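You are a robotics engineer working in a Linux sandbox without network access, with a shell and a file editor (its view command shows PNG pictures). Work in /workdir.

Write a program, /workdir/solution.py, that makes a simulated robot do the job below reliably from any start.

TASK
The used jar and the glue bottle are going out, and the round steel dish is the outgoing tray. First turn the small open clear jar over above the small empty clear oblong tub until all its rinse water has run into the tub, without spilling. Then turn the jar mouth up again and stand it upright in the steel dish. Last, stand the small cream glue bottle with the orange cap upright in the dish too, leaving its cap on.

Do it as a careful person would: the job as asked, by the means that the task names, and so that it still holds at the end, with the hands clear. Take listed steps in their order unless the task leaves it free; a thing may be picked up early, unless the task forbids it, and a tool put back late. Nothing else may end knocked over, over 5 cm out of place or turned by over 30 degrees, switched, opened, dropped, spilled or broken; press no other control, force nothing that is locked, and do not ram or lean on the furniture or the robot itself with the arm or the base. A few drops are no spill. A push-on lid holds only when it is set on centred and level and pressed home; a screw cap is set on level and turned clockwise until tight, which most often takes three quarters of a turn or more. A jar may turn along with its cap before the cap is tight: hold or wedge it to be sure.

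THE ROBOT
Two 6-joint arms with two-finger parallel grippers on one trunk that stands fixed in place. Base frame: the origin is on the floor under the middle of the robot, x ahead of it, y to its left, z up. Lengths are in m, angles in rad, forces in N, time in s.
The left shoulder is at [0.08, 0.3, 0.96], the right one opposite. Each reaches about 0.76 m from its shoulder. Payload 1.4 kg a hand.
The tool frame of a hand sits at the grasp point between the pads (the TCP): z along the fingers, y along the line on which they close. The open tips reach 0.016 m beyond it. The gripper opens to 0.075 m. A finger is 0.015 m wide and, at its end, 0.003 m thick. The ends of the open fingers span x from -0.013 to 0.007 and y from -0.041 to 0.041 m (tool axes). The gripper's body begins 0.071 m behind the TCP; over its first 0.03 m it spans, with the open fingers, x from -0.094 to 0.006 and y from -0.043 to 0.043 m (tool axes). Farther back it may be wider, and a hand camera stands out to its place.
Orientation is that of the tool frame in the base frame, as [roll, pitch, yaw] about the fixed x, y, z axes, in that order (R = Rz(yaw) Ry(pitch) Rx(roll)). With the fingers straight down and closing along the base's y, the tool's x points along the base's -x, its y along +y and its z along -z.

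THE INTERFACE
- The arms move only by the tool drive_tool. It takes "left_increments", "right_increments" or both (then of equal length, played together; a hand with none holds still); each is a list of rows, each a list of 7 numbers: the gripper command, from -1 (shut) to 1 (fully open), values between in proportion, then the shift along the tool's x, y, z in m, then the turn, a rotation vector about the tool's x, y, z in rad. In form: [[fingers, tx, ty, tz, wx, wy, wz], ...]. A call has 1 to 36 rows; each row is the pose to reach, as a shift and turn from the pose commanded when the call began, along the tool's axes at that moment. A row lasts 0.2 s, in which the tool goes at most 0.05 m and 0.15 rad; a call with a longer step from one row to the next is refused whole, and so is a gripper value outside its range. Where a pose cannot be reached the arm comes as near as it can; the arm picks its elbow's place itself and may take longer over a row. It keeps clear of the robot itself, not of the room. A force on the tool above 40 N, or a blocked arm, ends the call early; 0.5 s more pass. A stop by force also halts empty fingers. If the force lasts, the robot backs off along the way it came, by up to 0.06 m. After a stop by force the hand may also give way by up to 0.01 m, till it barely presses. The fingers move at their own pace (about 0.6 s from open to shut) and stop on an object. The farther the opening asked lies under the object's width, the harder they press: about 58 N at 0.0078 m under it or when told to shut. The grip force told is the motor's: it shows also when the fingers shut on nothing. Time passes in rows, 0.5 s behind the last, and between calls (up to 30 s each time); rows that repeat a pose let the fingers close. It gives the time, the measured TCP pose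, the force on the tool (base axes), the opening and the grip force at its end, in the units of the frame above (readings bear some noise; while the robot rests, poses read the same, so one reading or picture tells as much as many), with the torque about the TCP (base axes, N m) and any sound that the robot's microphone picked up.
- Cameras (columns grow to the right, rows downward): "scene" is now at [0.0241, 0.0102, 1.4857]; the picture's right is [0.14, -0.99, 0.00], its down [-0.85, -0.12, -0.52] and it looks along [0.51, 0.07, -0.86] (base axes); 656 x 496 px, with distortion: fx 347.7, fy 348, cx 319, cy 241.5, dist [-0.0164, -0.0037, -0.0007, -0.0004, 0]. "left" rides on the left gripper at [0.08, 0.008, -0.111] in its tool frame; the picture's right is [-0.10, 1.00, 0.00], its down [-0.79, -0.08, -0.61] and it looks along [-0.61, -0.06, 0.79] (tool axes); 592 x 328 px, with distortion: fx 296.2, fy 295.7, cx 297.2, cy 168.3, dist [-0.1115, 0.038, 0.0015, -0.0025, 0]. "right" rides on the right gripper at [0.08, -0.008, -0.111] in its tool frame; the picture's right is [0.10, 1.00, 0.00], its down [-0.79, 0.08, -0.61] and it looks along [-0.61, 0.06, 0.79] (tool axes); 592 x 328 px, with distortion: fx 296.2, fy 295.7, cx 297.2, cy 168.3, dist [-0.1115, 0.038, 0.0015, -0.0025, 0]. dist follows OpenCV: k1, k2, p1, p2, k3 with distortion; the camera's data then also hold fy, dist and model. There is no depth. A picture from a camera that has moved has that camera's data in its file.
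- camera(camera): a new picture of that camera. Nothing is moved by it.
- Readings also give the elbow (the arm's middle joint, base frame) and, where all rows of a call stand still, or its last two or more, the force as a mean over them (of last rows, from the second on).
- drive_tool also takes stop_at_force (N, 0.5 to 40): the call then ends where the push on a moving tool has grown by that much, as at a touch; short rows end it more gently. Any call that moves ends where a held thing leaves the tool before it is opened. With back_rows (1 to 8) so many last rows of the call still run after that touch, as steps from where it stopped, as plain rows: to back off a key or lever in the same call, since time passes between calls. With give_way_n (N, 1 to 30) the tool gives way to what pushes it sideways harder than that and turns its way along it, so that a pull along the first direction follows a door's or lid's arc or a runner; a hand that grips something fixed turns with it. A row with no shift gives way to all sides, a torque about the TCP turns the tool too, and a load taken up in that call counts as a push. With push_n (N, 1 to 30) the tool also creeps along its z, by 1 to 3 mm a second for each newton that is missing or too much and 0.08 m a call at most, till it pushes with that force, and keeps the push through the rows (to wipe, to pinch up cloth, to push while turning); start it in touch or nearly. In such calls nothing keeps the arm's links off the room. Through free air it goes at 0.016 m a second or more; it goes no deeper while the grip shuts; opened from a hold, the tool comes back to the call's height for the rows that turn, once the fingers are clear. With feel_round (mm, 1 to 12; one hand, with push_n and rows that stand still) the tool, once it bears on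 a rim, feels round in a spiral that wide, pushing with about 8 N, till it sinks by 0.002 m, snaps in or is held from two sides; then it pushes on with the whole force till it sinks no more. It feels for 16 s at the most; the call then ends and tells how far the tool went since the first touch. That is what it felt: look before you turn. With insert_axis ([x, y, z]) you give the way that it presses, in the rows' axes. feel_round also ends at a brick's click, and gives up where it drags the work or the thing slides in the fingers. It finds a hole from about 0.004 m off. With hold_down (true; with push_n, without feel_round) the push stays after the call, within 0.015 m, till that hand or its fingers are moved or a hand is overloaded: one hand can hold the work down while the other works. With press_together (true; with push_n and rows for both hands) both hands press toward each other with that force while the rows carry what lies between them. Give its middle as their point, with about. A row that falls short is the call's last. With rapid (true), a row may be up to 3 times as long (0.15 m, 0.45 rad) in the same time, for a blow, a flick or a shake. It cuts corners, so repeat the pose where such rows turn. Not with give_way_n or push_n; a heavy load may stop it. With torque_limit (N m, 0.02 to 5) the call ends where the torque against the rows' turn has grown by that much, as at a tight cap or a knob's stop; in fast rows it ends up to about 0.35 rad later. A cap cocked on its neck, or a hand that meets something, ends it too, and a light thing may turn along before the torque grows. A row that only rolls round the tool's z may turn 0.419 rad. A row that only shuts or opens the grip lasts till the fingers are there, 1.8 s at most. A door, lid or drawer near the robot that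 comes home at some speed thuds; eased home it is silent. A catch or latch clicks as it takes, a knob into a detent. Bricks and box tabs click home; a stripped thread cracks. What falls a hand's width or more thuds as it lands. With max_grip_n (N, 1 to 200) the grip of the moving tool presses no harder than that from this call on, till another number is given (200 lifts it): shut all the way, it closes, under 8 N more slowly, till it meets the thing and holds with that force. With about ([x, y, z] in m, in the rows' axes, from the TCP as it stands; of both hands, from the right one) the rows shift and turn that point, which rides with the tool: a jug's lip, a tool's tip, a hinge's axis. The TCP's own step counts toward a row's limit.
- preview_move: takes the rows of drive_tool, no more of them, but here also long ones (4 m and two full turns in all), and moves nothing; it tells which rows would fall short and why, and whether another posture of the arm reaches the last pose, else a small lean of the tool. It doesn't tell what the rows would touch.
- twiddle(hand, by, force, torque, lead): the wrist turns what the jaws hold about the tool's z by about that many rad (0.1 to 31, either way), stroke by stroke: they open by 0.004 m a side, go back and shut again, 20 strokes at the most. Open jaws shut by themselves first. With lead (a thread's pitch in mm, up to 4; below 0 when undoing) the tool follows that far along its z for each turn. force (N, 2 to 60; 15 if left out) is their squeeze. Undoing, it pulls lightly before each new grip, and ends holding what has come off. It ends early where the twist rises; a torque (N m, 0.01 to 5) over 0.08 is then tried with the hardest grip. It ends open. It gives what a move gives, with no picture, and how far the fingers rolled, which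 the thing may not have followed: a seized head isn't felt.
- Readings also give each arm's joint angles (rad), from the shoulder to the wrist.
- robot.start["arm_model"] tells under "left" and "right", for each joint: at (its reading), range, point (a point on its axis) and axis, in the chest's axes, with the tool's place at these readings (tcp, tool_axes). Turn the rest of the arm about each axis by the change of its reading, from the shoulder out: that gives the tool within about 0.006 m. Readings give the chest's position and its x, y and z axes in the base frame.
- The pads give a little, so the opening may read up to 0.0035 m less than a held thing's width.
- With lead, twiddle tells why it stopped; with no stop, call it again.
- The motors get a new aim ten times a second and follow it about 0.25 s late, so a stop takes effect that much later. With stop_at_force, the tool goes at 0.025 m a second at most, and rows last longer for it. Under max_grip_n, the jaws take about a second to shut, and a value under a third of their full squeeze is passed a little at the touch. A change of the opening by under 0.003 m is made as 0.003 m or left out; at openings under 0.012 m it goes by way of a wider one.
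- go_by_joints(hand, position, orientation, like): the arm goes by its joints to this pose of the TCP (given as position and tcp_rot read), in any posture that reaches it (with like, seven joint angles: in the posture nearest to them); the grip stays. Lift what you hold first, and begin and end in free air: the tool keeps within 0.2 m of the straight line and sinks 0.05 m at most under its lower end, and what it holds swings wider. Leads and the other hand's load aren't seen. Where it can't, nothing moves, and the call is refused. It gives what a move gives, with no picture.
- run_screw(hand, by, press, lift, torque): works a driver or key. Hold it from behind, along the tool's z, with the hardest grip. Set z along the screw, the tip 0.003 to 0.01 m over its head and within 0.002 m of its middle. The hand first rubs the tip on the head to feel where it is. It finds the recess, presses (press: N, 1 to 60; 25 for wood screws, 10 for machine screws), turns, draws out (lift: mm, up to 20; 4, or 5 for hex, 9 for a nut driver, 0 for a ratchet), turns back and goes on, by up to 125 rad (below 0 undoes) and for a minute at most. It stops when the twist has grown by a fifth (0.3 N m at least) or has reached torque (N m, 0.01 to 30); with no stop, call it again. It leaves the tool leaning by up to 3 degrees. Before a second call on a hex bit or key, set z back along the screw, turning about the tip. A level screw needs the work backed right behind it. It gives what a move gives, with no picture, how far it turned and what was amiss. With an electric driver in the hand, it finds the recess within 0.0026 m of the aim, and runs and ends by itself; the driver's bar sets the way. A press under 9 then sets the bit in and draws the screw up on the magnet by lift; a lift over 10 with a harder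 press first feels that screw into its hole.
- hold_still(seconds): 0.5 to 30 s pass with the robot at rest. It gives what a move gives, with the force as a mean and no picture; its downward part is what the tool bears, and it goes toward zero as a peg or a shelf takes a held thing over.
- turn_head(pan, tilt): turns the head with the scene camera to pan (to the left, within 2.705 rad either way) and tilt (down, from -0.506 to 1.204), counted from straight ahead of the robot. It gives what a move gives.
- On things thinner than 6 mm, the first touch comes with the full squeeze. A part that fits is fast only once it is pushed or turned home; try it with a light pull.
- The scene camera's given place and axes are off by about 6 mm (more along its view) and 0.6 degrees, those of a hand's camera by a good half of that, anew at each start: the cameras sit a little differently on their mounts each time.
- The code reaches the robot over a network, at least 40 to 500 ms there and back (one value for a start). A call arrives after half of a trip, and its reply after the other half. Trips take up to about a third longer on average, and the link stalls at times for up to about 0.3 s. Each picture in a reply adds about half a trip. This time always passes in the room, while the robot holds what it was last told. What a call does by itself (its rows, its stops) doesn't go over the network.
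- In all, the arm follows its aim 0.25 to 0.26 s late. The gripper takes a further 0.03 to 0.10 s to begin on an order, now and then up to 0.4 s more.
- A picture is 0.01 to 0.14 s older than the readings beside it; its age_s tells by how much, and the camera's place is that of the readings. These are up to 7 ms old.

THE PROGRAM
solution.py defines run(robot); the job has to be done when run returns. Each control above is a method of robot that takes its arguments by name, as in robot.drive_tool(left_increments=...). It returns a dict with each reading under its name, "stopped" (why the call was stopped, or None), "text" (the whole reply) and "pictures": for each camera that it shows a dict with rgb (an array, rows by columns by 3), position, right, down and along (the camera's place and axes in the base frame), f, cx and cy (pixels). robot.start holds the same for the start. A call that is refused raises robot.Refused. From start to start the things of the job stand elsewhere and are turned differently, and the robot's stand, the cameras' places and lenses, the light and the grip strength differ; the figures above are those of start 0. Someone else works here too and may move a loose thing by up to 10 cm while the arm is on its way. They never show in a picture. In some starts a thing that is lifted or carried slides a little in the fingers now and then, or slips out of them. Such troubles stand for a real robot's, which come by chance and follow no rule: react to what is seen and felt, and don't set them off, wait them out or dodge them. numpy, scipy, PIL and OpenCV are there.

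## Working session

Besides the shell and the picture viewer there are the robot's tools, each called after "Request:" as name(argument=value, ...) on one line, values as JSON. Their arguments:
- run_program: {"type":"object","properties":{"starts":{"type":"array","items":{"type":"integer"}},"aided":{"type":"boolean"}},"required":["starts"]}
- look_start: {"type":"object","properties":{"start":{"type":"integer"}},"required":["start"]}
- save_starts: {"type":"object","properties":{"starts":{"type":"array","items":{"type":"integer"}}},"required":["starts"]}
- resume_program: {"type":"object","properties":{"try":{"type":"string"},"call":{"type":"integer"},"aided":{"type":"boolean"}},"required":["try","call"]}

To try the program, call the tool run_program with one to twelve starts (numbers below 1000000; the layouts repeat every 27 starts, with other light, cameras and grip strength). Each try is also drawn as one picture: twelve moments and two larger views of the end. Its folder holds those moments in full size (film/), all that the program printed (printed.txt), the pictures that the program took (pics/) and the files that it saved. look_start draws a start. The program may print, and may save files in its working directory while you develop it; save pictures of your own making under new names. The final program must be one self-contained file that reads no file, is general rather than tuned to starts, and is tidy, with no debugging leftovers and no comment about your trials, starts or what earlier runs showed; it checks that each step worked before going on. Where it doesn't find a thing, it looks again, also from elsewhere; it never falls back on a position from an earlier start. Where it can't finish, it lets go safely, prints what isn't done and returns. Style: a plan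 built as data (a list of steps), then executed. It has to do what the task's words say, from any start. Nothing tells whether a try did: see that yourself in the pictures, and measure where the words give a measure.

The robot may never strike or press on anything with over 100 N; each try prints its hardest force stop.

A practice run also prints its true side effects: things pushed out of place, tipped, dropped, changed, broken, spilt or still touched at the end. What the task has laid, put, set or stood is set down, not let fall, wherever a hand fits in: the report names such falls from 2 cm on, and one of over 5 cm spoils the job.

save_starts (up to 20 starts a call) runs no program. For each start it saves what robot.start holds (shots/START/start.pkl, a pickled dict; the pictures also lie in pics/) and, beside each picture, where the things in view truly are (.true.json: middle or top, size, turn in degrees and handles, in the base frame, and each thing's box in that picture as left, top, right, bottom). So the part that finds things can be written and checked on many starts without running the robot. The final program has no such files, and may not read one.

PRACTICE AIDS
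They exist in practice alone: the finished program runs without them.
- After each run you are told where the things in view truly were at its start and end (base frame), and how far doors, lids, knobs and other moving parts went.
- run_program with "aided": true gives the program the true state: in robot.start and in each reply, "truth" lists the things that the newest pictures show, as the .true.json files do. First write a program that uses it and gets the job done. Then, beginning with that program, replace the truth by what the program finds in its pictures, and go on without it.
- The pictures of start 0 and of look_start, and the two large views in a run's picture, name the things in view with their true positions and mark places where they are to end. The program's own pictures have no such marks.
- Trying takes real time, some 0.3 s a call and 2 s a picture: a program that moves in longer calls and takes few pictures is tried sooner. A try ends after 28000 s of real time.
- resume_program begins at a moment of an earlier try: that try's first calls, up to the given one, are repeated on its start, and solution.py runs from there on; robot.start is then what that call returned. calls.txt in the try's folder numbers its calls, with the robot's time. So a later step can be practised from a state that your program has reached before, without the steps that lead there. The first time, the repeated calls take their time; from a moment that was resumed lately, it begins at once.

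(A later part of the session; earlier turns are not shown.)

```bash
cd /workdir && cat src/e_plan.py src/c_eyes.py
```

```text
# ---------------------------------------------------------------------------- choosing poses

@dataclass
class Kind:
    """How a thing is handled. A pitch over 90 degrees puts the hand camera above the thing."""
    radius: float
    height: float
    grip_height: float
    pitches: tuple
    release: float      # opening of the fingers when it is let go
    off_centre: float   # how far from the middle of the dish it is to stand


KINDS = {
    "jar": Kind(JAR_RADIUS, JAR_HEIGHT, 0.034, (rad(120),), MAX_OPENING, 0.021),
    "bottle": Kind(BOTTLE_RADIUS, BOTTLE_HEIGHT, 0.062, tuple(np.radians([110, 100, 120, 90])), 0.054, 0.037),
}
AZIMUTHS = np.radians(np.arange(-180.0, 180.0, 5.0))
JOINT_SLACK = rad(5)
MARGIN = 0.03       # kept from everything while the arm goes by its readings alone
SAG = 0.024         # of the stretched arm under its command
THROW = 0.017       # how far the stream carries beyond the lip
FULL_TILTS = np.radians([142, 138, 134])
SAFE_TILT = rad(68)     # up to which no water runs out
SWINGS, FIRST_PITCHES = np.radians([0, 15, 30]), np.radians([50, 40, 32, 26, 21, 17])


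@dataclass
class Load:
    """A thing in the fingers: the middle of its foot and its upward axis, in tool axes."""
    name: str
    foot: np.ndarray
    axis: np.ndarray
    origin: tuple = None    # where its foot stood, and the tool axes when it was taken
    wet: bool = False

    def grip_height(self):
        return -self.foot @ self.axis

    def pitch(self):
        """The pitch of the tool at which the thing is upright."""
        return math.atan2(-self.axis[2], -self.axis[0])

    def axes(self):
        """Axes of the thing: its y is nearest to the line on which the fingers close."""
        across = unit(np.cross((0, 1, 0), self.axis))
        return np.c_[across, np.cross(self.axis, across), self.axis]

    def balls(self):
        """Rows (x, y, z, radius) in tool axes that cover the thing."""
        kind = KINDS[self.name]
        around = heading(np.linspace(0, 2 * math.pi, 8, endpoint=False)) @ self.axes().T
        balls = [(*(self.foot + h * self.axis), kind.radius)
                 for h in np.linspace(kind.radius, kind.height - kind.radius, 3)]
        for h, r in ((0.007, kind.radius - 0.006), (kind.height - 0.007, 0.6 * kind.radius)):
            balls += [(*point, 0.007) for point in self.foot + h * self.axis + r * around]
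        return np.array(balls)


def best_stance(arm, p, pitch, opening, blocks, lift=0.10):
    """The tool axes with the given pitch that have the most room at point p and above it,
    and a merit: the gap in m, less a little for a joint near its limit."""
    R = tool_rotation(AZIMUTHS, pitch)
    low, high = arm.posture(p, R), arm.posture(p + lift * UP, R)
    slack = np.minimum(arm.slack(low), arm.slack(high))
    usable = np.flatnonzero(slack > JOINT_SLACK)
    if not len(usable):
        return -1.0, None
    balls = hand_balls(opening)
    gap = np.minimum(clearance(arm, low[usable], balls, blocks), clearance(arm, high[usable], balls, blocks))
    merit = 0.02 * np.tanh(gap / 0.02) + 0.001 * np.tanh(gap / 0.05) - 0.006 * np.exp(-slack[usable] / rad(8))
    return merit.max(), R[usable[merit.argmax()]]


def dish_stance(arm, places, name, spot, pitch, grip_height):
    """The best stance for setting a thing down at a spot in the dish. The rim counts as a
    little lower than it is, since the fingers always pass close over it."""
    blocks = obstacles(places, without=(name, "dish"))
    blocks.append(drum(places["dish"], DISH_RADIUS, TABLE_Z + DISH_HEIGHT - 0.006, hole=DISH_RADIUS - 0.006))
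    return best_stance(arm, np.r_[spot[:2], DISH_FLOOR_Z + grip_height], pitch, KINDS[name].release, blocks, 0.08)


def bottle_spot(places):
    """The middle of the room that the jar leaves on the dish's floor."""
    away = (places["dish"] - places["jar"])[:2]
    off = np.linalg.norm(away)
    along = np.clip((JAR_RADIUS - off + DISH_FLOOR_RADIUS) / 2, 0.03, DISH_FLOOR_RADIUS - BOTTLE_RADIUS - 0.002)
    return places["dish"][:2] + away / max(off, 1e-6) * along


def jar_side(arm, places, pitch, grip_height):
    """The way from the middle of the dish to the jar's spot that suits both set-downs best."""
    def merit(angle):
        spot = places["dish"][:2] + KINDS["jar"].off_centre * heading(angle)[:2]
        after = {**places, "jar": np.r_[spot, DISH_FLOOR_Z, 0]}
        jar = dish_stance(arm, places, "jar", spot, pitch, grip_height)[0]
        bottle = max(dish_stance(arm, after, "bottle", bottle_spot(after), tilt, KINDS["bottle"].grip_height)[0]
                     - view_cost(tilt) for tilt in KINDS["bottle"].pitches)
        return min(jar, bottle) + 0.2 * (jar + bottle)
    return heading(max(AZIMUTHS[::3], key=merit))[:2]


def view_cost(pitch):
    """A small handicap for a pitch at which the hand camera sees the thing from the side."""
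    return 0.005 * (1 - math.cos(rad(110) - pitch))


def column(arm, p, R, level):
    """Postures from a pose straight up to a level, as far as the joints allow."""
    q = arm.posture(np.linspace(p, p + UP * max(level - p[2], 0), 9), R)
    slack = arm.slack(q)
    return q[np.logical_and.accumulate(slack >= min(slack[0], rad(1)))]


def route(arm, start, goal, balls, blocks):
    """Postures from pose start to pose goal: straight up, across by the joints, straight down,
    no higher than it takes to keep the margin."""
    best = (-math.inf, None)
    for level in min(start[0][2], goal[0][2]) + np.arange(0, 0.2, 0.015):
        rise, fall = column(arm, *start, level), column(arm, *goal, level)[::-1]
        across = np.linspace(rise[-1], fall[0], 25)
        gap = clearance(arm, across, balls, blocks).min()
        if gap > best[0] + 0.002:
            best = (gap, np.vstack([rise, across, fall]))
        if gap > MARGIN:
            break
    if best[0] < 0.004:
        raise Trouble("no free way for the arm")
    return best[1]


def vantages(arm, p, R, balls, blocks):
    """The free tool points round and above p."""
    points = p + UP * 0.03 + lattice((0.09, 0.09, 0.03), (0.03,) * 3)
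    q = arm.posture(points, R)
    return points[(arm.slack(q) > JOINT_SLACK) & (clearance(arm, q, balls, blocks) > MARGIN)]


def pour_rotations(arm, spot, swing=0.0, first_pitch=rad(50), last_pitch=0.0):
    """Tool axes for a pour: the wrist rolls the jar over sideways while it pitches up."""
    s = np.linspace(0, 1, 31)
    bearing = math.atan2(*(spot[:2] - arm.base[:2])[::-1])
    return tool_rotation(bearing + swing * (1 - s), first_pitch + (last_pitch - first_pitch) * s ** 1.3, 0.0,
                         (rad(105) - swing / 2) * np.maximum(1 - 1.2 * s, 0))


def pour_points(arm, spot, load, R, balls, blocks):
    """The commanded points that aim the stream at a spot in the tub, from as low as is safe,
    while the tool turns through R; and a cost, which is endless if the arm can't do that."""
    axis = R @ load.axis
    tilt = np.arccos(axis[:, 2])
    if tilt[0] > SAFE_TILT:
        return None, math.inf
    lip = R @ load.foot + JAR_HEIGHT * axis + NECK_RADIUS * unit(axis * axis[:, 2:] - UP)
    throw = np.interp(tilt, np.radians([60, 88]), (0, THROW))[:, None] * axis
    p = np.c_[spot[:2] - (lip + throw)[:, :2], -lip[:, 2]]
    heights = TABLE_Z + TUB_HEIGHT + np.arange(0.03, 0.19, 0.006)
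    columns = p[:, None] + heights[:, None] * UP
    fits = arm.slack(arm.posture(columns + SAG * UP, R[:, None])) > JOINT_SLACK
    if fits.any(1).all():
        fits &= clearance(arm, arm.posture(columns, R[:, None]), balls, blocks) > MARGIN
    height = np.pad(heights[fits.argmax(1)], 3, "edge")
    height = np.convolve(np.lib.stride_tricks.sliding_window_view(height, 3).max(1), np.ones(5) / 5, "valid")
    p[:, 2] += height + SAG
    q = arm.posture(p, R)
    if not fits.any(1).all() or arm.slack(q).min() < rad(2):
        return None, math.inf
    flowing, bend = (tilt > rad(75)) & (tilt < rad(112)), arm.joints(q)[:, 2].min()
    return p, height[flowing].mean() + 0.02 * tilt[0] + 0.15 * math.exp(-bend / rad(12))


def pour_path(arm, tub, load, balls, blocks):
    """The best tool points and axes that turn the jar from a safe lean to upside down,
    aiming at the middle of the tub or a little toward one of its ends; at need a little short of it."""
    for short, full_tilt in itertools.product((0, 0.008, 0.016), FULL_TILTS):
        paths = []
        for along, swing, first_pitch in itertools.product((0, -0.026, 0.026), SWINGS, FIRST_PITCHES):
            spot = tub[:3] + along * heading(tub[3]) + short * unit(arm.base - tub[:3])
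            R = pour_rotations(arm, spot, swing, first_pitch, math.pi - full_tilt - math.asin(-load.axis[2]))
            p, cost = pour_points(arm, spot, load, R, balls, blocks)
            paths.append((cost + 0.01 * swing + 0.3 * abs(along), p, R))
        cost, p, R = min(paths, key=lambda path: path[0])
        if cost < math.inf:
            return p, R
    raise Trouble("the tub is out of reach for pouring")


# ---------------------------------------------------------------------------- looking

class Places(dict):
    """For each thing that has been found, the middle of its foot and its yaw."""

    def __missing__(self, name):
        raise Trouble(f"the {name} is not to be seen")

    def lose(self, name):
        """Forget a place that has proved wrong, and end the step."""
        del self[name]
        raise Trouble(f"the {name} is no longer where it was")


class Eyes:
    """Finds the things on the table, and measures them with the hand camera."""

    def __init__(self, robot, hand):
        self.robot, self.hand = robot, hand
        self.mount = View(robot.start["pictures"]["left"]).within(hand.p, hand.R)
        fingers = OPEN_FINGERS.locate(self.mount, np.zeros(6), (0.008,) * 3 + (0,) * 3, (0.002,) * 3 + (0,) * 3)
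        self.lens = self.mount.p - (fingers.foot if fingers else 0)    # where the fingers show the camera to sit
        self.picture = self.mount   # the latest one of the hand camera, in tool axes
        self.head_shift = np.zeros(3)   # of the head camera from its given place
        self.clues = []     # what the calibration goes by
        self.shapes = dict(CLOSE_UP)

    def from_hand(self, p, R):
        return self.picture.placed(p + R @ self.picture.p, R @ self.picture.R)

    def look(self, load):
        """Take a hand picture, see how the load sits in it, and blank out the fingers and the load."""
        view = View(self.robot.camera(camera="left")["pictures"]["left"])
        R = view.R @ self.mount.R.T
        self.hand.reading = view.p - R @ self.mount.p, R
        self.picture = view.placed(self.lens, self.mount.R)
        self.picture.hide(RACK, 0.002)
        if load:
            self.check_load(load)
        for side in (-1, 1):
            outline = np.vstack([FINGER_BACK, FINGER_FACE, FINGER_ENDS])
            self.picture.hide(finger(outline, side, self.hand.width), 0.002)
        if load and load.name == "jar":
            ring = load.foot + hoop(RING_HEIGHT, 0.0255, count=16)[0] @ load.axes().T
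            for piece in zip(ring, np.roll(ring, 1, 0)):
                self.picture.hide(piece, 0.004)
        elif load:
            self.picture.hide(load.foot + np.outer((0.008, 0.105), load.axis), BOTTLE_RADIUS + 0.003)

    def check_load(self, load):
        """Follow a slide along the thing's axis and, of the jar, a swing between the pads.
        In an upright jar the water line, while there is one, shows where the foot lies as well."""
        view, swing = self.picture.within(load.foot, load.axes()), rad(1) * (load.name == "jar")
        spread, step = np.array([(0, 0, 0.036, 0, 0, 8 * swing), (0, 0.0006, 0.004, 0, rad(0.4), swing)])
        found = None
        if load.wet and (self.hand.R @ load.axis)[2] > 0.98:
            across = np.eye(6)[0]
            found = CLOSE_UP["jar"].locate(view, np.zeros(6), spread + 0.009 * across, step + 0.0015 * across)
            load.wet = bool(found) and WATER.match(view, found.pose[None], 1.5)[0][0] > WATER.least
            found = load.wet and found
        found = found or IN_HAND[load.name].locate(view, np.zeros(6), spread, step)
        if found:
            foot, axis = np.array([found.foot, found.R[:, 2]]) * (1, 0, 1) @ load.axes().T
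            load.foot, load.axis = load.foot + foot, unit(axis)

    def share_seen(self, name, place, points, R):
        """What share of a thing the hand camera would see from each of these tool points."""
        poses = np.tile(np.r_[place, 0, 0], (len(points), 1))
        poses[:, :3] -= points
        return self.shapes[name].match(self.from_hand(np.zeros(3), R), poses, 3)[1]

    def locate(self, name, place, reach, lean):
        """A sighting, in the latest hand picture, of a thing within reach of this place; or None."""
        shape, view = self.shapes[name], self.from_hand(self.hand.p, self.hand.R)
        pace = 4.5 * np.linalg.norm(place[:3] + UP * shape.pivot - view.p) / view.focal[0]
        spin = rad(3) * (name == "tub")
        return shape.locate(view, np.r_[place, 0, 0], (reach, reach, min(reach, 0.024), 2 * spin, lean, lean),
                            (pace, pace, min(3 * pace, reach / 2), spin, rad(1.5), rad(1.5)))

    def measure(self, name, place, reach=0.012):
        """The place of a thing near the given one, as the latest hand picture has it, or None."""
        found = self.locate(name, place, reach, rad(1))
        return found and found.pose[:4]

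    def calibrate(self, name, places):
        """Like measure, but farther round. The thing stands upright at the place that the head gave
        for it; that tells the wrist's offsets and the head camera's shift, and so corrects all places."""
        found = self.locate(name, places[name], 0.05, rad(3 if self.clues else 7.5))
        if found is None:
            return None
        hand, arm, shape = self.hand, copy.deepcopy(self.hand.arm), self.shapes[name]
        pivot = UP * shape.pivot
        in_tool = np.array([found.pose[:3] + pivot - hand.p, found.R[:, 2]]) @ hand.R
        clue = (*hand.reading, in_tool.T, places[name][:3] + pivot - self.head_shift, shape.doubt)
        read_p, read_R, seen, by_head, doubts = map(np.array, zip(*self.clues, clue))

        def errors(guess):
            arm.offsets[3:] = guess[:3]
            p, R = arm.true_pose(read_p, read_R)
            spot, up = np.moveaxis(R @ seen, -1, 0)
            return p + spot - by_head - np.r_[guess[3:], 0], up[:, :2]

        def misfit(guess):
            apart, lean = errors(guess)
            return np.r_[(apart / (0.004, 0.004, 0.006)).ravel(), (lean / doubts[:, None]).ravel(),
                         guess[:3] / rad(2.7), guess[3:] / 0.013]

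        best = least_squares(misfit, np.zeros(5), loss="soft_l1", x_scale=0.02).x
        if np.linalg.norm(errors(best)[0][-1, :2]) > 0.02 or np.linalg.norm(best[3:]) > 0.04:
            places.lose(name)   # farther off than the cameras can err: it has been moved
        self.clues.append(clue)
        for other, place in places.items():
            places[other] = place + np.r_[best[3:] - self.head_shift[:2], 0, 0]
        hand.arm.offsets[3:], self.head_shift[:2] = best[:3], best[3:]
        return np.r_[hand.p + hand.R @ in_tool[0] - pivot, found.pose[3]]

    def from_head(self, load):
        """A head picture with the arm blanked out."""
        view = View(self.robot.camera(camera="scene")["pictures"]["scene"])
        view.p += self.head_shift
        arm, hand = self.hand.arm, self.hand
        q = arm.posture(hand.p, hand.R)
        joints = [arm.base + UP * 0.06, *arm.chain(q), hand.p - 0.11 * hand.R[:, 2]]
        for link in zip(joints, joints[1:]):
            view.hide(link, 0.055)
        for centre, radius in zip(*arm.balls(q, hand.balls(load))):
            view.hide([centre], radius + 0.015)
        return view

    def survey(self, view, places, names):
        """Bring the places of these things up to date. One whose place is hidden keeps it;
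        one that has left its place is sought on the whole table, and forgotten if it is not found."""
        if "table" not in places:
            corner = TABLE_CORNER.locate(view, np.r_[0.31, 0.25, TABLE_Z, 0, 0, 0], (0.15, 0.15, 0, 0, 0, 0),
                                         (0.006, 0.006, 0, 0, 0, 0), 2.5)
            if corner is None:
                return
            places["table"] = np.r_[corner.foot + (0.004, -0.003, 0), 0]
        corner = places["table"][:3]
        view.balance(corner)
        view.hide(corner + [(0.34, -0.095, 0.01), (0.39, -0.095, 0.01)], 0.025)    # the orange nozzle pack
        for name, shape in FROM_AFAR.items():
            if name in names:
                step = np.array((0.009, 0.009, 0, rad(11), 0, 0) if name == "tub" else (0.005, 0.005, 0, 0, 0, 0))
                found = None
                if name in places:
                    pose = np.r_[places[name], 0, 0]
                    if shape.match(view, pose[None], 2.5)[1][0] < 0.75:
                        continue
                    found = shape.locate(view, pose, step, step, 2.5)
                    del places[name]
                found = found or shape.locate(view, np.r_[corner + (0.22, -0.19, 0), 0, 0, 0],
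                                              (0.22, 0.19, 0, rad(85) * (name == "tub"), 0, 0), step, 2.5)
                if found:
                    places[name] = found.pose[:4]
            if name in places and name != "tub":
                radius, height = {"dish": (0.066, 0.02), "jar": (0.028, 0.065), "bottle": (0.018, 0.1)}[name]
                view.hide(places[name][:3] + np.outer((0.015, height), UP), radius)
```

```bash
cd /workdir && ls runs | tail -32 && cat mkprobe.py && ls runs/036*1012* && cut -c1-260 runs/036*1012*/calls.txt | sed -n 10,24p
```

```text
033_start1000
033_start1001
033_start1002
033_start1003
033_start1004
033_start1005
033_start1006
033_start1007
033_start1008
034_start1005
035_start1005
035_start1013
035_start1025
035_start1032
036_start1009
036_start1010
036_start1011
036_start1012
036_start1014
036_start1015
036_start1016
036_start1017
036_start1040
037_start1012
038_start1012
038_start1016
039_start1012
039_start1016
040_start1012
041_start1012
041_start1016
042_start1012
import pickle,numpy as np,sys
log,_=pickle.load(open('runs/039_start1012/log.pkl','rb'))
rows=[k['left_increments'] for n,name,k,r in log if n==26][0]
open('solution.py','w').write(f'''
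import numpy as np
from scipy.spatial.transform import Rotation as Ro
ROWS={np.round(rows,5).tolist()}
F,N={sys.argv[1]},{sys.argv[2]}
def run(robot):
    p0,R0=np.zeros(3),np.eye(3)
    for i in range(0,9,N):
        rows=[]
        for r in ROWS[i:i+N]:
            p,R=np.array(r[1:4]),Ro.from_rotvec(r[4:]).as_matrix()
            rows.append([-1,*(R0.T@(p-p0)).tolist(),*Ro.from_matrix(R0.T@R).as_rotvec().tolist()])
        p0,R0=p,R
        rep=robot.drive_tool(left_increments=rows,max_grip_n=F)
        c=robot.camera(camera="left")
        T=Ro.from_euler("xyz",rep["left_tcp_rot"]).as_matrix()
        print(i,rep["time"],rep["left_position"],rep["left_grip_width"],rep["left_grasp_force"],rep["stopped"],[(np.round((np.array(t["centre"])-rep["left_position"])@T*1000),t["tilt"],t["yaw"]) for t in c["truth"] if "jar" in t["name"]])
        if rep["stopped"]: break
''')
calls.txt
film
film.png
pics
printed.txt
solution.py
10 19.2 s drive_tool
11 20.9 s drive_tool
12 21.3 s camera
13 23.7 s drive_tool
14 24.1 s camera
15 26.5 s drive_tool
16 29.7 s drive_tool
17 30.1 s camera
18 32.4 s drive_tool
19 33.8 s hold_still
20 35.5 s drive_tool
21 37.0 s drive_tool
22 41.0 s drive_tool
23 41.4 s camera
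24 44.0 s drive_tool
```

```bash
cd /workdir && cat src/b_arm.py src/c_shapes.py
```

```text
# ---------------------------------------------------------------------------- arm and room

class Arm:
    """Closed-form kinematics of the left arm. A posture is (azimuth, upper arm's elevation,
    forearm's elevation, wrist pitch, wrist yaw, roll). The true posture differs from the one that
    is read by offsets at the wrist; the tool point is read right in the posture of rest."""

    def __init__(self, start):
        model = start["arm_model"]["left"]
        live = [i for i, (low, high) in enumerate(model["range"]) if low < high]
        at = np.array(model["at"])[live]
        points = np.array(model["point"])[live] + start["chest position"]
        tcp, axes = np.add(model["tcp"], start["chest position"]), np.array(model["tool_axes"]).T
        wrist = points[5] + axes[:, 2] * ((points[4] - points[5]) @ axes[:, 2])
        self.base, self.wrist_in_tool = points[0], axes.T @ (wrist - tcp)
        azimuth = math.atan2(*(points[3] - self.base)[1::-1])
        plane = [(heading(azimuth) @ (p - self.base), p[2]) for p in (*points[1:4], wrist)]
        links = np.diff(plane, axis=0)
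        self.shoulder, self.lengths = plane[0], np.linalg.norm(links, axis=1)
        rise = np.arctan2(links[:, 1], links[:, 0])
        self.rest = np.array([azimuth, rise[0], rise[1], -rise[2], math.pi / 2 - at[4], at[5]])
        self.low, self.high = (np.array(model["range"])[live] + (rad(1), rad(-1))).T - at + self.joints(self.rest)
        self.low[2] = rad(15)   # a straight elbow upsets the force reading
        self.offsets = np.zeros(6)

    @staticmethod
    def joints(q):
        """The joint angles of a posture, but for a constant each."""
        return np.stack([-q[..., 0], -q[..., 1], q[..., 1] - q[..., 2], q[..., 2] + q[..., 3],
                         -q[..., 4], q[..., 5]], -1)

    def slack(self, q):
        """Angle left to the nearest joint limit; below zero if the posture is out of reach."""
        joints = self.joints(np.stack([q, self.posture_as_read(*self.pose(q))]))
        return np.minimum(joints - self.low, self.high - joints).min((0, -1))

    def within_limits(self, p, R):
        """The tool axes nearest to R in which the arm reaches p."""
        q = self.posture(p, R)
        if self.slack(q) > 0:
            return R
        changes = lattice(np.radians([20, 4]), np.radians([0.5, 1]))
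        options = tool_rotation(q[0], q[3] + changes[:, 0], q[4], q[5] + changes[:, 1])
        sizes = np.where(self.slack(self.posture(p, options)) > 0, np.linalg.norm(changes, axis=1), math.inf)
        if sizes.min() == math.inf:
            raise Trouble("the place is out of reach")
        return options[sizes.argmin()]

    def drift(self):
        """How far the offsets would move the tool point in the posture of rest."""
        return self.pose(self.rest + self.offsets)[0] - self.pose(self.rest)[0]

    def true_pose(self, p, R):
        """The pose that the tool has when it reads p and R."""
        p, R = self.pose(self.posture(p, R) + self.offsets)
        return p - self.drift(), R

    def posture_as_read(self, p, R):
        """The posture that is read when the tool truly has the pose p, R."""
        return self.posture(p + self.drift(), R) - self.offsets

    def posture(self, p, R):
        """Inverse kinematics, elbow up, for one pose or many."""
        wrist = p + R @ self.wrist_in_tool
        out = wrist - self.base
        azimuth = np.arctan2(out[..., 1], out[..., 0])
        z = (turn(2, -azimuth) @ R)[..., 2]
        pitch, yaw = np.arctan2(-z[..., 2], z[..., 0]), np.arcsin(np.clip(-z[..., 1], -1, 1))
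        rest = np.swapaxes(tool_rotation(azimuth, pitch, yaw), -1, -2) @ R
        upper, fore, hand = self.lengths
        ahead = np.hypot(out[..., 0], out[..., 1]) - hand * np.cos(pitch) - self.shoulder[0]
        above = wrist[..., 2] + hand * np.sin(pitch) - self.shoulder[1]
        bend = np.arccos(np.clip((ahead ** 2 + above ** 2 - upper ** 2 - fore ** 2) / (2 * upper * fore), -1, 1))
        rise = np.arctan2(above, ahead) + np.arctan2(fore * np.sin(bend), upper + fore * np.cos(bend))
        roll = -np.arctan2(rest[..., 1, 0], rest[..., 0, 0])
        return np.stack(np.broadcast_arrays(azimuth, rise, rise - bend, pitch, yaw, roll), -1)

    def chain(self, q):
        """Elbow, end of the forearm and wrist centre."""
        along = heading(q[..., 0])
        point = self.base * (1, 1, 0) + along * self.shoulder[0] + UP * self.shoulder[1]
        points = []
        for length, rise in zip(self.lengths, (q[..., 1:2], q[..., 2:3], -q[..., 3:4])):
            point = point + length * (along * np.cos(rise) + UP * np.sin(rise))
            points.append(point)
        return points

    def pose(self, q):
        R = tool_rotation(q[..., 0], q[..., 3], q[..., 4], q[..., 5])
        return self.chain(q)[2] - R @ self.wrist_in_tool, R

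    def balls(self, q, in_tool):
        """Centres and radii of balls that cover the forearm, the wrist and those given in tool axes."""
        elbow, end, wrist = self.chain(q)
        p, R = self.pose(q)
        back = (turn(2, q[..., 0]) @ turn(1, q[..., 3]))[..., 2]
        arm = [(elbow + end) / 2, (elbow + 3 * end) / 4, end, wrist + 0.03 * back, wrist + 0.065 * back]
        hand = p[..., None, :] + in_tool[:, :3] @ np.swapaxes(R, -1, -2)
        return np.concatenate([np.stack(arm, -2), hand], -2), np.r_[[0.042] * len(arm), in_tool[:, 3]]


def hand_balls(opening):
    """Rows (x, y, z, radius) in tool axes that cover the gripper, its camera and the fingers."""
    balls = [(-0.044, 0, z, 0.033) for z in (-0.115, -0.14, -0.166)]
    balls += [(x, y, -0.078, 0.014) for x in (-0.082, -0.044, -0.004) for y in (-0.031, 0, 0.031)]
    balls += [(0.08, 0.008, -0.111, 0.02), (0.05, 0.005, -0.113, 0.009), (0.02, 0.003, -0.115, 0.009)]
    finger = [(-0.009, 0.002, 0.012, 0.004), (0.004, 0.002, 0.012, 0.004),
              (-0.013, 0.005, -0.006, 0.005), (0.005, 0.005, -0.006, 0.005),
              (-0.024, 0.006, -0.024, 0.006), (0.005, 0.005, -0.024, 0.006), (0.003, 0.012, -0.026, 0.007),
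              (-0.038, 0.006, -0.038, 0.006), (-0.036, 0.016, -0.044, 0.007), (0.003, 0.021, -0.044, 0.008),
              (0.005, 0.006, -0.044, 0.007), (-0.058, 0.008, -0.050, 0.007), (-0.073, 0.008, -0.056, 0.007)]
    finger += [(x, y, -0.059, 0.008) for x in (-0.087, -0.055, -0.025, 0.004) for y in (0.008, 0.023)]
    balls += [(x, side * (opening / 2 + y), z, r) for x, y, z, r in finger for side in (-1, 1)]
    return np.array(balls)


@dataclass
class Block:
    """An upright prism with rounded corners; with a hole, a round wall."""
    centre: np.ndarray
    half: tuple
    top: float
    yaw: float = 0.0
    corner: float = 0.0
    bottom: float = 0.0
    hole: float = 0.0

    def distance(self, points):
        """Of points from the surface; below zero inside."""
        level = (points[..., :2] - self.centre[:2]) @ turn(2, self.yaw)[:2, :2]
        over = np.abs(level) - self.half + self.corner
        side = np.linalg.norm(np.maximum(over, 0), axis=-1) + np.minimum(over.max(-1), 0) - self.corner
        if self.hole:
            side = np.maximum(side, self.hole - np.linalg.norm(level, axis=-1))
        height = np.maximum(points[..., 2] - self.top, self.bottom - points[..., 2])
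        return np.hypot(np.maximum(side, 0), np.maximum(height, 0)) + np.minimum(np.maximum(side, height), 0)


def drum(centre, radius, top, **more):
    return Block(centre, (radius, radius), top, corner=radius, **more)


# What is fixed at this bench, as x range, y range and top, from the table's near left corner.
FIXTURES = {
    "table": ((0.0, 0.86), (-1.5, 0.0), TABLE_Z),
    "wall": ((-1.0, 2.0), (0.235, 1.0), 3.0),
    "nozzle pack": ((0.32, 0.41), (-0.122, -0.068), 0.76),
    "filament box": ((0.42, 0.70), (-0.13, -0.07), 0.96),
    "printer base": ((0.475, 0.80), (-0.375, -0.125), 0.80),
    "printer frame": ((0.55, 0.80), (-0.375, -0.11), 1.25),
    "tool box": ((0.02, 0.355), (-0.70, -0.382), 0.88),
    "mailer": ((0.07, 0.29), (-0.55, -0.415), 1.05),
}
CHEST = Block(np.zeros(2), (0.16, 0.46), 0.905, bottom=0.85)


def obstacles(places, without=()):
    """Blocks for the bench and for every thing whose place (x, y, foot height, yaw) is known."""
    corner = places["table"]
    blocks = [CHEST]
    for xs, ys, top in FIXTURES.values():
        middle = corner[:3] + turn(2, corner[3]) @ (np.mean(xs), np.mean(ys), 0)
        blocks.append(Block(middle, (np.ptp(xs) / 2, np.ptp(ys) / 2), top, corner[3]))
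    for name, place in places.items():
        if name in without:
            continue
        if name == "jar":
            blocks += [drum(place, JAR_RADIUS, place[2] + 0.06), drum(place, RING_RADIUS, place[2] + JAR_HEIGHT)]
        elif name == "bottle":
            blocks.append(drum(place, BOTTLE_RADIUS, place[2] + BOTTLE_HEIGHT))
        elif name == "dish":
            blocks.append(drum(place, DISH_RADIUS, TABLE_Z + DISH_HEIGHT, hole=DISH_RADIUS - 0.006))
        elif name == "tub":
            blocks.append(Block(place, TUB_HALF, TABLE_Z + TUB_HEIGHT, place[3], TUB_CORNER))
    return blocks


def clearance(arm, q, in_tool, blocks):
    """Smallest gap between the arm in posture(s) q and the blocks."""
    centres, radii = arm.balls(q, in_tool)
    return np.min([(block.distance(centres) - radii).min(-1) for block in blocks], axis=0)


# ---------------------------------------------------------------------------- how the things look

TUB_RIM = hoop(TUB_HEIGHT - 0.002, TUB_HALF, TUB_CORNER, count=48)
TUB_FOOT = hoop(0.002, (0.069, 0.034), 0.012, count=48)
DISH_RIM = hoop(DISH_HEIGHT, DISH_RADIUS, count=48)
DISH_FLOOR = hoop(DISH_FLOOR_Z - TABLE_Z, DISH_FLOOR_RADIUS, count=48)
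CAP_TOP, CAP_FOOT, CAP_BAND = (hoop(height, CAP_RADIUS) for height in (BOTTLE_HEIGHT, 0.091, 0.088))
BOTTLE_WALL = hoop(0.08, BOTTLE_RADIUS), hoop(0.002, BOTTLE_RADIUS)
BOTTLE_OUTLINE = Edge(sharp, *BOTTLE_WALL, ends=(0, 2, 1))
RING = [Edge(sharp, hoop(RING_HEIGHT, radius)) for radius in (NECK_RADIUS, RING_RADIUS)]
WATER_LINE = Edge(stripe((0, -0.06), 1.8, floor=0), hoop(0.006, 0.0295))   # bluish, gone once the jar is empty

TABLE_CORNER = Shape([Edge(cooler, line((0.02, -0.007, 0), (0.5, -0.007, 0), (0, 1, 0))),
                      Edge(lighter, line((0.02, 0, 0), (0.5, 0, 0), (0, 1, 0))),
                      Edge(cooler, line((0.007, -0.02, 0), (0.007, -0.4, 0), (-1, 0, 0)), weight=2)], least=0.55)
FROM_AFAR = {
    "dish": Shape([Edge(sharp, DISH_RIM), Edge(cooler, DISH_RIM), Edge(lighter, DISH_FLOOR),
                   Edge(patch((0, -0.38), (0.6, 0.12)), DISH_FLOOR)], least=0.28, enough=1),
    "jar": Shape([Edge(cooler, hoop(0.053, JAR_RADIUS), hoop(0.003, JAR_RADIUS), ends=(0, 1, 1)),
                  Edge(cooler, hoop(RING_HEIGHT, 0.028), hoop(0.06, 0.028), ends=(1, 0, 0), weight=0.5),
                  Edge(stripe((0.12, -0.03)), hoop(RING_HEIGHT, 0.0252), weight=1.5)], least=0.26, enough=1),
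    "bottle": Shape([Edge(patch((0.21, 0.18), (0.18, 0.09)), CAP_TOP, weight=2),
                     Edge(lighter, CAP_TOP, weight=0.5),
                     Edge(warmer, CAP_TOP, CAP_FOOT, ends=(1, 0.5, 1), weight=0.5),
                     Edge(patch((0, -0.08), (0.3, 0.06)), *BOTTLE_WALL, ends=(0, 2, 0.5))], least=0.18, enough=1),
    "tub": Shape([Edge(cooler, TUB_RIM, TUB_FOOT),
                  Edge(patch((0.05, -0.2), (0.3, 0.09)), TUB_RIM, TUB_FOOT)], least=0.33, enough=1),
}
CLOSE_UP = {
    "jar": Shape([*RING, WATER_LINE], least=0.17, pivot=RING_HEIGHT, doubt=rad(0.8)),
    "bottle": Shape([Edge(sharp, CAP_TOP), Edge(sharp, CAP_TOP, CAP_FOOT, ends=(1, 2, 0), weight=0.5),
                     Edge(warmer, CAP_TOP, CAP_BAND, ends=(0, 0, 1), weight=0.5), BOTTLE_OUTLINE],
                    least=0.26, pivot=BOTTLE_HEIGHT, doubt=rad(1.5)),
    "dish": Shape([Edge(sharp, DISH_RIM), Edge(cooler, DISH_RIM, weight=0.5), Edge(sharp, DISH_FLOOR)],
                  least=0.17, pivot=DISH_HEIGHT),
    "tub": Shape([Edge(cooler, TUB_RIM, TUB_FOOT), Edge(sharp, TUB_RIM), Edge(sharp, TUB_FOOT, weight=0.5)],
                 least=0.19, pivot=TUB_HEIGHT),
}
EMPTY_JAR = Shape(RING, least=0.22, pivot=RING_HEIGHT, doubt=rad(6))
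WATER = Shape([WATER_LINE], least=0.25, pivot=RING_HEIGHT)
IN_HAND = {
    "jar": replace(EMPTY_JAR, pivot=0.005),
    "bottle": Shape([Edge(sharp, CAP_TOP), Edge(warmer, CAP_TOP, CAP_BAND, ends=(0.3, 0.3, 2)), BOTTLE_OUTLINE],
                    least=0.2, pivot=0.062),
}

# A finger's outline for the hand camera, in tool axes, with y counted from its inner face.
FINGER_BACK = np.array([(0.007, 0.003, 0.011), (0.006, 0.0068, -0.007), (0.006, 0.023, -0.047)])
FINGER_FACE = np.array([(-0.0084, 0, 0.0135), (-0.0375, 0, -0.030)])
FINGER_ENDS = np.array([(0.007, 0, 0.015), (0.006, 0.024, -0.07), (-0.06, 0, -0.06), (-0.06, 0.024, -0.07)])
RACK = np.array([(0.007, y, z) for y in (-0.06, 0.06) for z in (-0.065, -0.1)])


def finger(points, side, opening):
    return (points + (0, opening / 2, 0)) * (1, side, 1)


OPEN_FINGERS = Shape([Edge(contrast, line(*finger(ends, side, MAX_OPENING), (0, side * way, 0), 12))
                      for ends, way in ((FINGER_BACK[:2], 1), (FINGER_BACK[1:], 1), (FINGER_FACE, -1))
                      for side in (-1, 1)], least=0.5, enough=1)
```

```bash
cd /workdir && for r in 040 042 037; do echo == $r; cut -c1-250 runs/${r}_start1012/printed.txt | head -14; tail -3 runs/${r}_start1012/calls.txt; done; echo; head -3 runs/036_start1012/printed.txt; head -3 runs/036_start1016/printed.txt; sed -n 14,40p runs/036_start1016/calls.txt | tr '\n' ';'; ls runs/036_start1016/pics | tr '\n' ' '; cat src/y_bench.py; cut -c1-200 runs/041_start1012/printed.txt | head -60
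```

```text
== 040
0 31.9 [0.5995, 0.0957, 0.8799] 0.0626 50.2 None [([0.6, 0.104, 0.887], 11, -19.0)]
3 34.5 [0.6164, 0.0403, 0.8904] 0.0629 49.4 None [([0.623, 0.049, 0.874], 22, -23.0)]
6 36.5 [0.6253, -0.0093, 0.9112] 0.0629 49.6 None [([0.634, 0.001, 0.896], 35, -29.0)]
Traceback (most recent call last):
  File "solution.py", line 13, in run
    rep=robot.drive_tool(left_increments=rows)
21 34.9 s camera
22 36.5 s drive_tool
23 36.9 s camera
== 042
0 31.3 [0.5863, 0.1295, 0.8828] 0.0626 49.6 None [(array([ -4.,  -3., -10.]), 2, -13.0)]
1 33.2 [0.5926, 0.1115, 0.8837] 0.0626 50.0 None [(array([-4., -3., -9.]), 6, -16.0)]
2 34.8 [0.5974, 0.0955, 0.8841] 0.0643 0.4 None [(array([-13.,  -1.,  11.]), 13, -14.0)]
3 36.5 [0.6033, 0.0792, 0.8853] 0.0622 50.0 None [(array([-13.,  -1.,  12.]), 17, -16.0)]
4 38.1 [0.6101, 0.0622, 0.8888] 0.0622 49.9 None [(array([-14.,   0.,  13.]), 22, -19.0)]
5 39.8 [0.617, 0.0432, 0.8935] 0.0622 49.8 None [(array([-14.,   1.,  14.]), 26, -21.0)]
6 41.4 [0.621, 0.0239, 0.8984] 0.0622 50.1 None [(array([-14.,   3.,  14.]), 31, -24.0)]
7 43.0 [0.6252, 0.003, 0.9051] 0.0622 50.3 None [(array([-14.,   4.,  14.]), 36, -27.0)]
8 44.8 [0.625, -0.0056, 0.9093] 0.0622 49.5 None [(array([-14.,   3.,  14.]), 39, -28.0)]
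33 43.4 s camera
34 44.8 s drive_tool
35 45.2 s camera
== 037
time: 32.4
left_position: [0.6088, 0.0745, 0.8922]
left_tcp_rot: [-2.831, -0.373, -1.677]
left_ft_force: [-1.4, -0.2, -0.4]
left_wrist_torque: [0.03, -0.04, -0.01]
left_grip_width: 0.0
left_grasp_force: 38.9
left_joint angles: [0.236, 1.012, 0.0, 0.827, 0.927, 1.262, 1.817]
left_elbow: [0.2971, 0.2429, 1.1]
right_position: [0.3068, -0.2998, 0.8845]
right_tcp_rot: [-3.135, 0.005, -3.133]
right_ft_force: [0.9, -0.2, -0.4]
right_wrist_torque: [0.01, 0.02, -0.02]
right_grip_width: 0.0751
16 29.7 s drive_tool
17 30.1 s camera
18 32.4 s drive_tool

Trouble while trying to empty the jar into the tub: stopped in row 6 (left hand): the held thing left the tool; the commanded pose is now the measured one
Trouble while trying to empty the jar into the tub: the jar is no longer where it was
Trouble while trying to empty the jar into the tub: the jar is no longer where it was
Trouble while trying to stand the jar in the dish: stopped in row 1 (left hand): the held thing left the tool; the commanded pose is now the measured one
Trouble while trying to stand the jar in the dish: the jar is no longer where it was
Trouble while trying to stand the jar in the dish: the jar is not to be seen
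14 25.4 s camera;15 27.5 s drive_tool;16 30.5 s drive_tool;17 31.0 s camera;18 34.2 s drive_tool;19 34.7 s camera;20 35.9 s camera;21 42.4 s drive_tool;22 42.8 s camera;23 44.1 s camera;24 53.1 s drive_tool;25 61.2 s drive_tool;26 69.6 s drive_tool;27 72.3 s drive_tool;28 77.6 s drive_tool;29 81.4 s drive_tool;30 81.9 s camera;31 84.2 s drive_tool;32 85.7 s hold_still;33 87.5 s drive_tool;34 91.9 s drive_tool;35 92.5 s camera;36 94.9 s drive_tool;37 99.3 s drive_tool;38 99.8 s camera;39 101.3 s camera;40 103.7 s drive_tool;000_left.json 000_left.png 000_right.json 000_right.png 000_scene.json 000_scene.png 002_scene.json 002_scene.png 006_scene.json 006_scene.png 007_left.json 007_left.png 011_left.json 011_left.png 015_left.json 015_left.png 017_left.json 017_left.png 021_left.json 021_left.png 024_scene.json 024_scene.png 025_left.json 025_left.png 028_scene.json 028_scene.png 029_left.json 029_left.png 040_left.json 040_left.png 047_scene.json 047_scene.png 051_scene.json 051_scene.png 052_left.json 052_left.png 054_scene.json 054_scene.png 055_left.json 055_left.png 057_scene.json 057_scene.png 058_left.json 058_left.png 062_scene.json 062_scene.png 064_scene.json 064_scene.png 067_scene.json 067_scene.png 070_scene.json 070_scene.png 073_scene.json 073_scene.png 076_scene.json 076_scene.png 077_left.json 077_left.png 079_scene.json 079_scene.png 080_left.json 080_left.png 082_scene.json 082_scene.png 083_left.json 083_left.png 085_left.json 085_left.png 088_left.json 088_left.png 091_scene.json 091_scene.png 093_scene.json 093_scene.png 096_scene.json 096_scene.png 099_scene.json 099_scene.png 102_scene.json 102_scene.png 105_scene.json 105_scene.png 106_left.json 106_left.png 108_scene.json 108_scene.png 109_left.json 109_left.png 111_scene.json 111_scene.png 112_left.json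 112_left.png 114_left.json 114_left.png 116_left.json 116_left.png 120_scene.json 120_scene.png 122_scene.json 122_scene.png 125_scene.json 125_scene.png 128_scene.json 128_scene.png 131_scene.json 131_scene.png 134_scene.json 134_scene.png 135_left.json 135_left.png 137_scene.json 137_scene.png 138_left.json 138_left.png 140_scene.json 140_scene.png 141_left.json 141_left.png 143_left.json 143_left.png 145_left.json 145_left.png 149_scene.json 149_scene.png 151_scene.json 151_scene.png 154_scene.json 154_scene.png 157_scene.json 157_scene.png 160_scene.json 160_scene.png 163_scene.json 163_scene.png 164_left.json 164_left.png 166_scene.json 166_scene.png 167_left.json 167_left.png 169_scene.json 169_scene.png 170_left.json 170_left.png 172_left.json 172_left.png 174_left.json 174_left.png 177_scene.json 177_scene.png 
def _bench(job):
    global GRIP_FORCE
    def rel():
        rep = job.robot.camera(camera="left")
        t = [t for t in rep["truth"] if t["name"] == "silica gel jar"]
        return (np.array(t[0]["centre"]) - job.hand.p) @ job.hand.R @ job.load.axes() if t else np.full(3, np.nan)
    forces = itertools.cycle(_FORCES)
    for leg in range(_LEGS):
        F = next(forces)
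        try:
            if not job.load:
                GRIP_FORCE = F
                job.take("jar")
                print('B take', F, _mm(rel()))
            else:
                job.hand.grip(0, F)
            a = rel(); t0 = job.robot.last['time']
            tub = job.places["tub"]
            job.travel(tub[:3] + 0.19 * UP, pour_rotations(job.arm, tub)[0])
            job.travel(*job.aside)
            b = rel()
            print('B leg', leg, 'F', F, job.robot.last['left_grasp_force'], 't', t0, 'slide', _mm(b - a), 'now', _mm(b), 'w', job.hand.width)
            if b[2] < 0.002 or abs(b[0]) > 0.008:
                job.eyes.look(job.load); job.put_back()
        except Trouble as e:
            print('B trouble', leg, F, e)
            attempt(job, "recover", Job.recover)
            if "jar" not in job.places or _REC.seen["jar"][2] < 0.78: return
_FORCES, _LEGS = (12, 25, 200), 30
PLAN[1:] = [("bench", _bench)]
ATTEMPTS = 1
```

```bash
cd /workdir && cat src/c_see.py
```

```text
# ---------------------------------------------------------------------------- matching shapes

class View:
    """A picture as two cues, log brightness and log red over blue, with its camera."""

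    def __init__(self, picture):
        self.p = np.array(picture["position"], float)
        self.R = Rotation.from_matrix(np.c_[picture["right"], picture["down"], picture["along"]]).as_matrix()
        self.focal = np.array([picture["f"], picture.get("fy", picture["f"])])
        self.centre = np.array([picture["cx"], picture["cy"]])
        self.dist = picture.get("dist", np.zeros(5))
        rgb = cv2.GaussianBlur(picture["rgb"].astype(np.float32), (0, 0), 0.8) + 6
        self.cues = np.dstack([np.log(rgb.mean(2)), np.log(rgb[..., 0] / rgb[..., 2])])

    def placed(self, p, R):
        """The same picture with its camera at p, with axes R."""
        other = copy.copy(self)
        other.p, other.R = p, R
        return other

    def within(self, p, R):
        """The same view, told in the axes R at p."""
        return self.placed(R.T @ (self.p - p), R.T @ self.R)

    def project(self, points):
        """Pixel columns and rows of points."""
        local = ((points - self.p) @ self.R).astype(np.float32)
        depth = np.maximum(local[..., 2], 1e-3)
        x, y = local[..., 0] / depth, local[..., 1] / depth
        k1, k2, p1, p2, k3 = map(float, self.dist)
        square = np.minimum(x * x + y * y, 2.5)
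        bulge = 1 + square * (k1 + square * (k2 + square * k3))
        bent = [x * bulge + 2 * p1 * x * y + p2 * (square + 2 * x * x),
                y * bulge + 2 * p2 * x * y + p1 * (square + 2 * y * y)]
        return (np.stack(bent, -1) * self.focal + self.centre).astype(np.float32)

    def sample(self, points):
        """Cues at points (poses by points by 3); not a number where they are out of sight."""
        return cv2.remap(self.cues, self.project(points), None, cv2.INTER_LINEAR, borderValue=(math.nan, math.nan))

    def hide(self, centres, radii):
        """Blank out the hull of some balls."""
        around = heading(np.linspace(0, 2 * math.pi, 12, endpoint=False)) @ self.R.T
        rims = self.project(np.asarray(centres)[:, None] + np.reshape(radii, (-1, 1, 1)) * around)
        hull = cv2.convexHull(np.clip(rims, -3000, 3000).reshape(-1, 2).round().astype(np.int32))
        cv2.fillConvexPoly(self.cues, hull, (math.nan, math.nan))

    def balance(self, corner):
        """Count the cues from the colour of the table top that begins at this corner."""
        x, y = np.meshgrid(np.linspace(0.02, 0.4, 20), np.linspace(-0.36, -0.02, 20))
        self.cues -= np.nanmedian(self.sample(corner[:3] + np.dstack([x, y, 0 * x])), (0, 1))


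# Tests of an edge. Each takes a function that gives the cues some steps across the edge
# (outward) and along it, and rates every point of the edge from -1 to 1.

def soft(x):
    return x / (1 + np.abs(x))


def change(a, b):
    return soft(np.linalg.norm((a - b) / np.float32([0.15, 0.12]), axis=-1))


def contrast(at):
    return change(at(-1), at(1))


def sharp(at):
    return contrast(at) - change(at(0, -1), at(0, 1))


def cooler(at):
    return soft((at(1) - at(-1))[..., 1] / 0.06)


def warmer(at):
    return -cooler(at)


def lighter(at):
    return soft((at(-1) - at(1))[..., 0] / 0.15)


def stripe(cue, side=1.3, floor=-1.0):
    """The test for a line that stands out by this much brightness and warmth from what lies to both sides."""
    def test(at):
        middle, scale = at(0), np.float32(cue) / np.dot(cue, cue)
        return soft(np.maximum(np.minimum((middle - at(-side)) @ scale, (middle - at(side)) @ scale), floor))
    return test


def patch(colour, tolerance):
    """The test for the rim of a patch with this brightness and warmth, counted from the table's."""
    def likeness(cues):
        return 1 / (1 + (((cues - np.float32(colour)) / np.float32(tolerance)) ** 2).sum(-1))
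    return lambda at: likeness(at(-1)) - likeness(at(1))


def hoop(height, half, corner=None, count=32):
    """Points round a level circle or rounded rectangle, and their outward normals."""
    half = np.broadcast_to(half, 2)
    corner = half[0] if corner is None else corner
    normals = heading(np.linspace(0, 2 * math.pi, 720) + 1e-4)
    points = normals * corner + np.sign(normals) * np.r_[half - corner, 0] + UP * height
    along = np.r_[0, np.cumsum(np.linalg.norm(np.diff(points, axis=0), axis=1))]
    at = (np.arange(count) + 0.5) / count * along[-1]
    points, normals = ([np.interp(at, along, column) for column in part.T] for part in (points, normals))
    return np.transpose(points), unit(np.transpose(normals))


def line(start, end, normal, count=20):
    return np.linspace(start, end, count), np.tile(normal, (count, 1))


@dataclass
class Edge:
    """A line by which a thing shows, and the test for it. With a lower hoop as well, it is the
    outline of the wall between the two; ends tells how much its top, sides and foot count."""
    test: callable
    upper: tuple
    lower: tuple = None
    ends: tuple = (1, 1, 1)
    weight: float = 1.0

    def seen_from(self, eyes):
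        """Points, outward normals and weights, for eyes given in the thing's axes."""
        points, normals = self.upper
        if self.lower is None:
            return points, normals, np.full((len(eyes), len(points)), self.weight / len(points))
        lower, (top, sides, foot) = self.lower[0], self.ends
        facing = np.cross(np.cross(UP, normals), points - lower)
        front = eyes @ facing.T > (facing * points).sum(1)
        parts = [(np.where(front[..., None], lower, points), np.where(front[..., None], self.lower[1], normals),
                  np.where(front, foot, top))]
        turning = front.astype(int) - np.roll(front, 1, 1)
        steps = np.linspace(0.1, 0.9, 5)[:, None]
        for k in (turning.argmax(1), turning.argmin(1)):
            side = lower[k, None] + steps * (points - lower)[k, None]
            parts.append((side, np.broadcast_to(normals[k, None], side.shape),
                          np.repeat(front.any(1)[:, None] * sides, len(steps), 1)))
        points, normals, weights = map(np.hstack, zip(*parts))
        return points, normals, self.weight * weights / np.maximum(weights.sum(1, keepdims=True), 1e-6)


@dataclass
class Sighting:
    """Where a shape matches a picture best: its foot and axes, the same as a pose, and how well."""
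    foot: np.ndarray
    R: np.ndarray
    pose: np.ndarray
    score: float


@dataclass
class Shape:
    """The edges of a thing. A pose of it is the place of its foot, its yaw, and its lean
    about x and y; it leans about the point at the height of its plainest edge."""
    edges: list
    least: float            # the lowest score at which it counts as found
    pivot: float = 0.0
    enough: float = 0.25    # with this share of it in sight, the hidden rest is partly excused
    doubt: float = rad(3)   # of the lean that a sighting gives

    def frames(self, poses):
        """Feet and axes for poses."""
        R = turn(0, poses[..., 4]) @ turn(1, poses[..., 5]) @ turn(2, poses[..., 3])
        return poses[..., :3] + self.pivot * (UP - R[..., 2]), R

    def match(self, view, poses, pixels):
        """For each pose, how well the picture shows the edges there, and what share of them is in sight."""
        feet, R = self.frames(poses)
        eyes, back = ((view.p - feet)[:, None] @ R)[:, 0], np.swapaxes(R, 1, 2)
        total = seen = 0
        for edge in self.edges:
            points, normals, weights = edge.seen_from(eyes)
            points, normals = feet[:, None] + points @ back, normals @ back
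            step = pixels / view.focal[0] * ((points - view.p) @ view.R[:, 2:])
            outward, onward = step * normals, step * np.cross(R[:, None, :, 2], normals)
            values = edge.test(lambda across, along=0: view.sample(points + across * outward + along * onward))
            total, seen = total + np.nansum(values * weights, 1), seen + (np.isfinite(values) * weights).sum(1)
        whole = sum(edge.weight for edge in self.edges)
        return total / whole / np.sqrt(np.maximum(seen / whole, self.enough)), seen / whole

    def locate(self, view, guess, spread, step, pixels=3.0):
        """Try poses in steps over guess +- spread, first the place and yaw, then the lean at the
        best spots, and refine those by sampling. Gives the best sighting, or None if it is too faint."""
        rng, step = np.random.default_rng(0), np.asarray(step, float)
        leaning = (np.arange(6) > 3) & (spread[0] > 0)
        spots, leans = guess + lattice(spread * ~leaning, step), lattice(spread * leaning, step)
        scale = np.add(spread, 1.5 * step) + 1e-9

        def rate(poses, width):
            strain = (((poses - guess) / scale) ** 2)[:, [2, 4, 5]].sum(1)
            return self.match(view, poses, width)[0] - 0.02 * strain

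        scores = np.concatenate([rate(part, pixels) for part in np.array_split(spots, len(spots) // 2000 + 1)])
        found = []
        for _ in range(4):
            pose, scatter = spots[scores.argmax()], np.diag(step)
            scores[(np.abs(spots - pose) <= 1.5 * step).all(1)] -= 1
            pose = pose + leans[rate(pose + leans, pixels).argmax()]
            for width in np.maximum(pixels * 0.85 ** np.arange(10), 1.3):
                poses = pose + rng.normal(size=(200, len(scatter))) @ scatter
                best = poses[np.argsort(-rate(poses, width))[:24]]
                scatter = np.vstack([(best - pose) * 0.21, np.diag(step) * 0.04])
                pose = best.mean(0)
            found.append((rate(pose[None], 1.5)[0], pose))
        score, pose = max(found, key=lambda pair: pair[0])
        return Sighting(*self.frames(pose), pose, score) if score >= self.least else None
```

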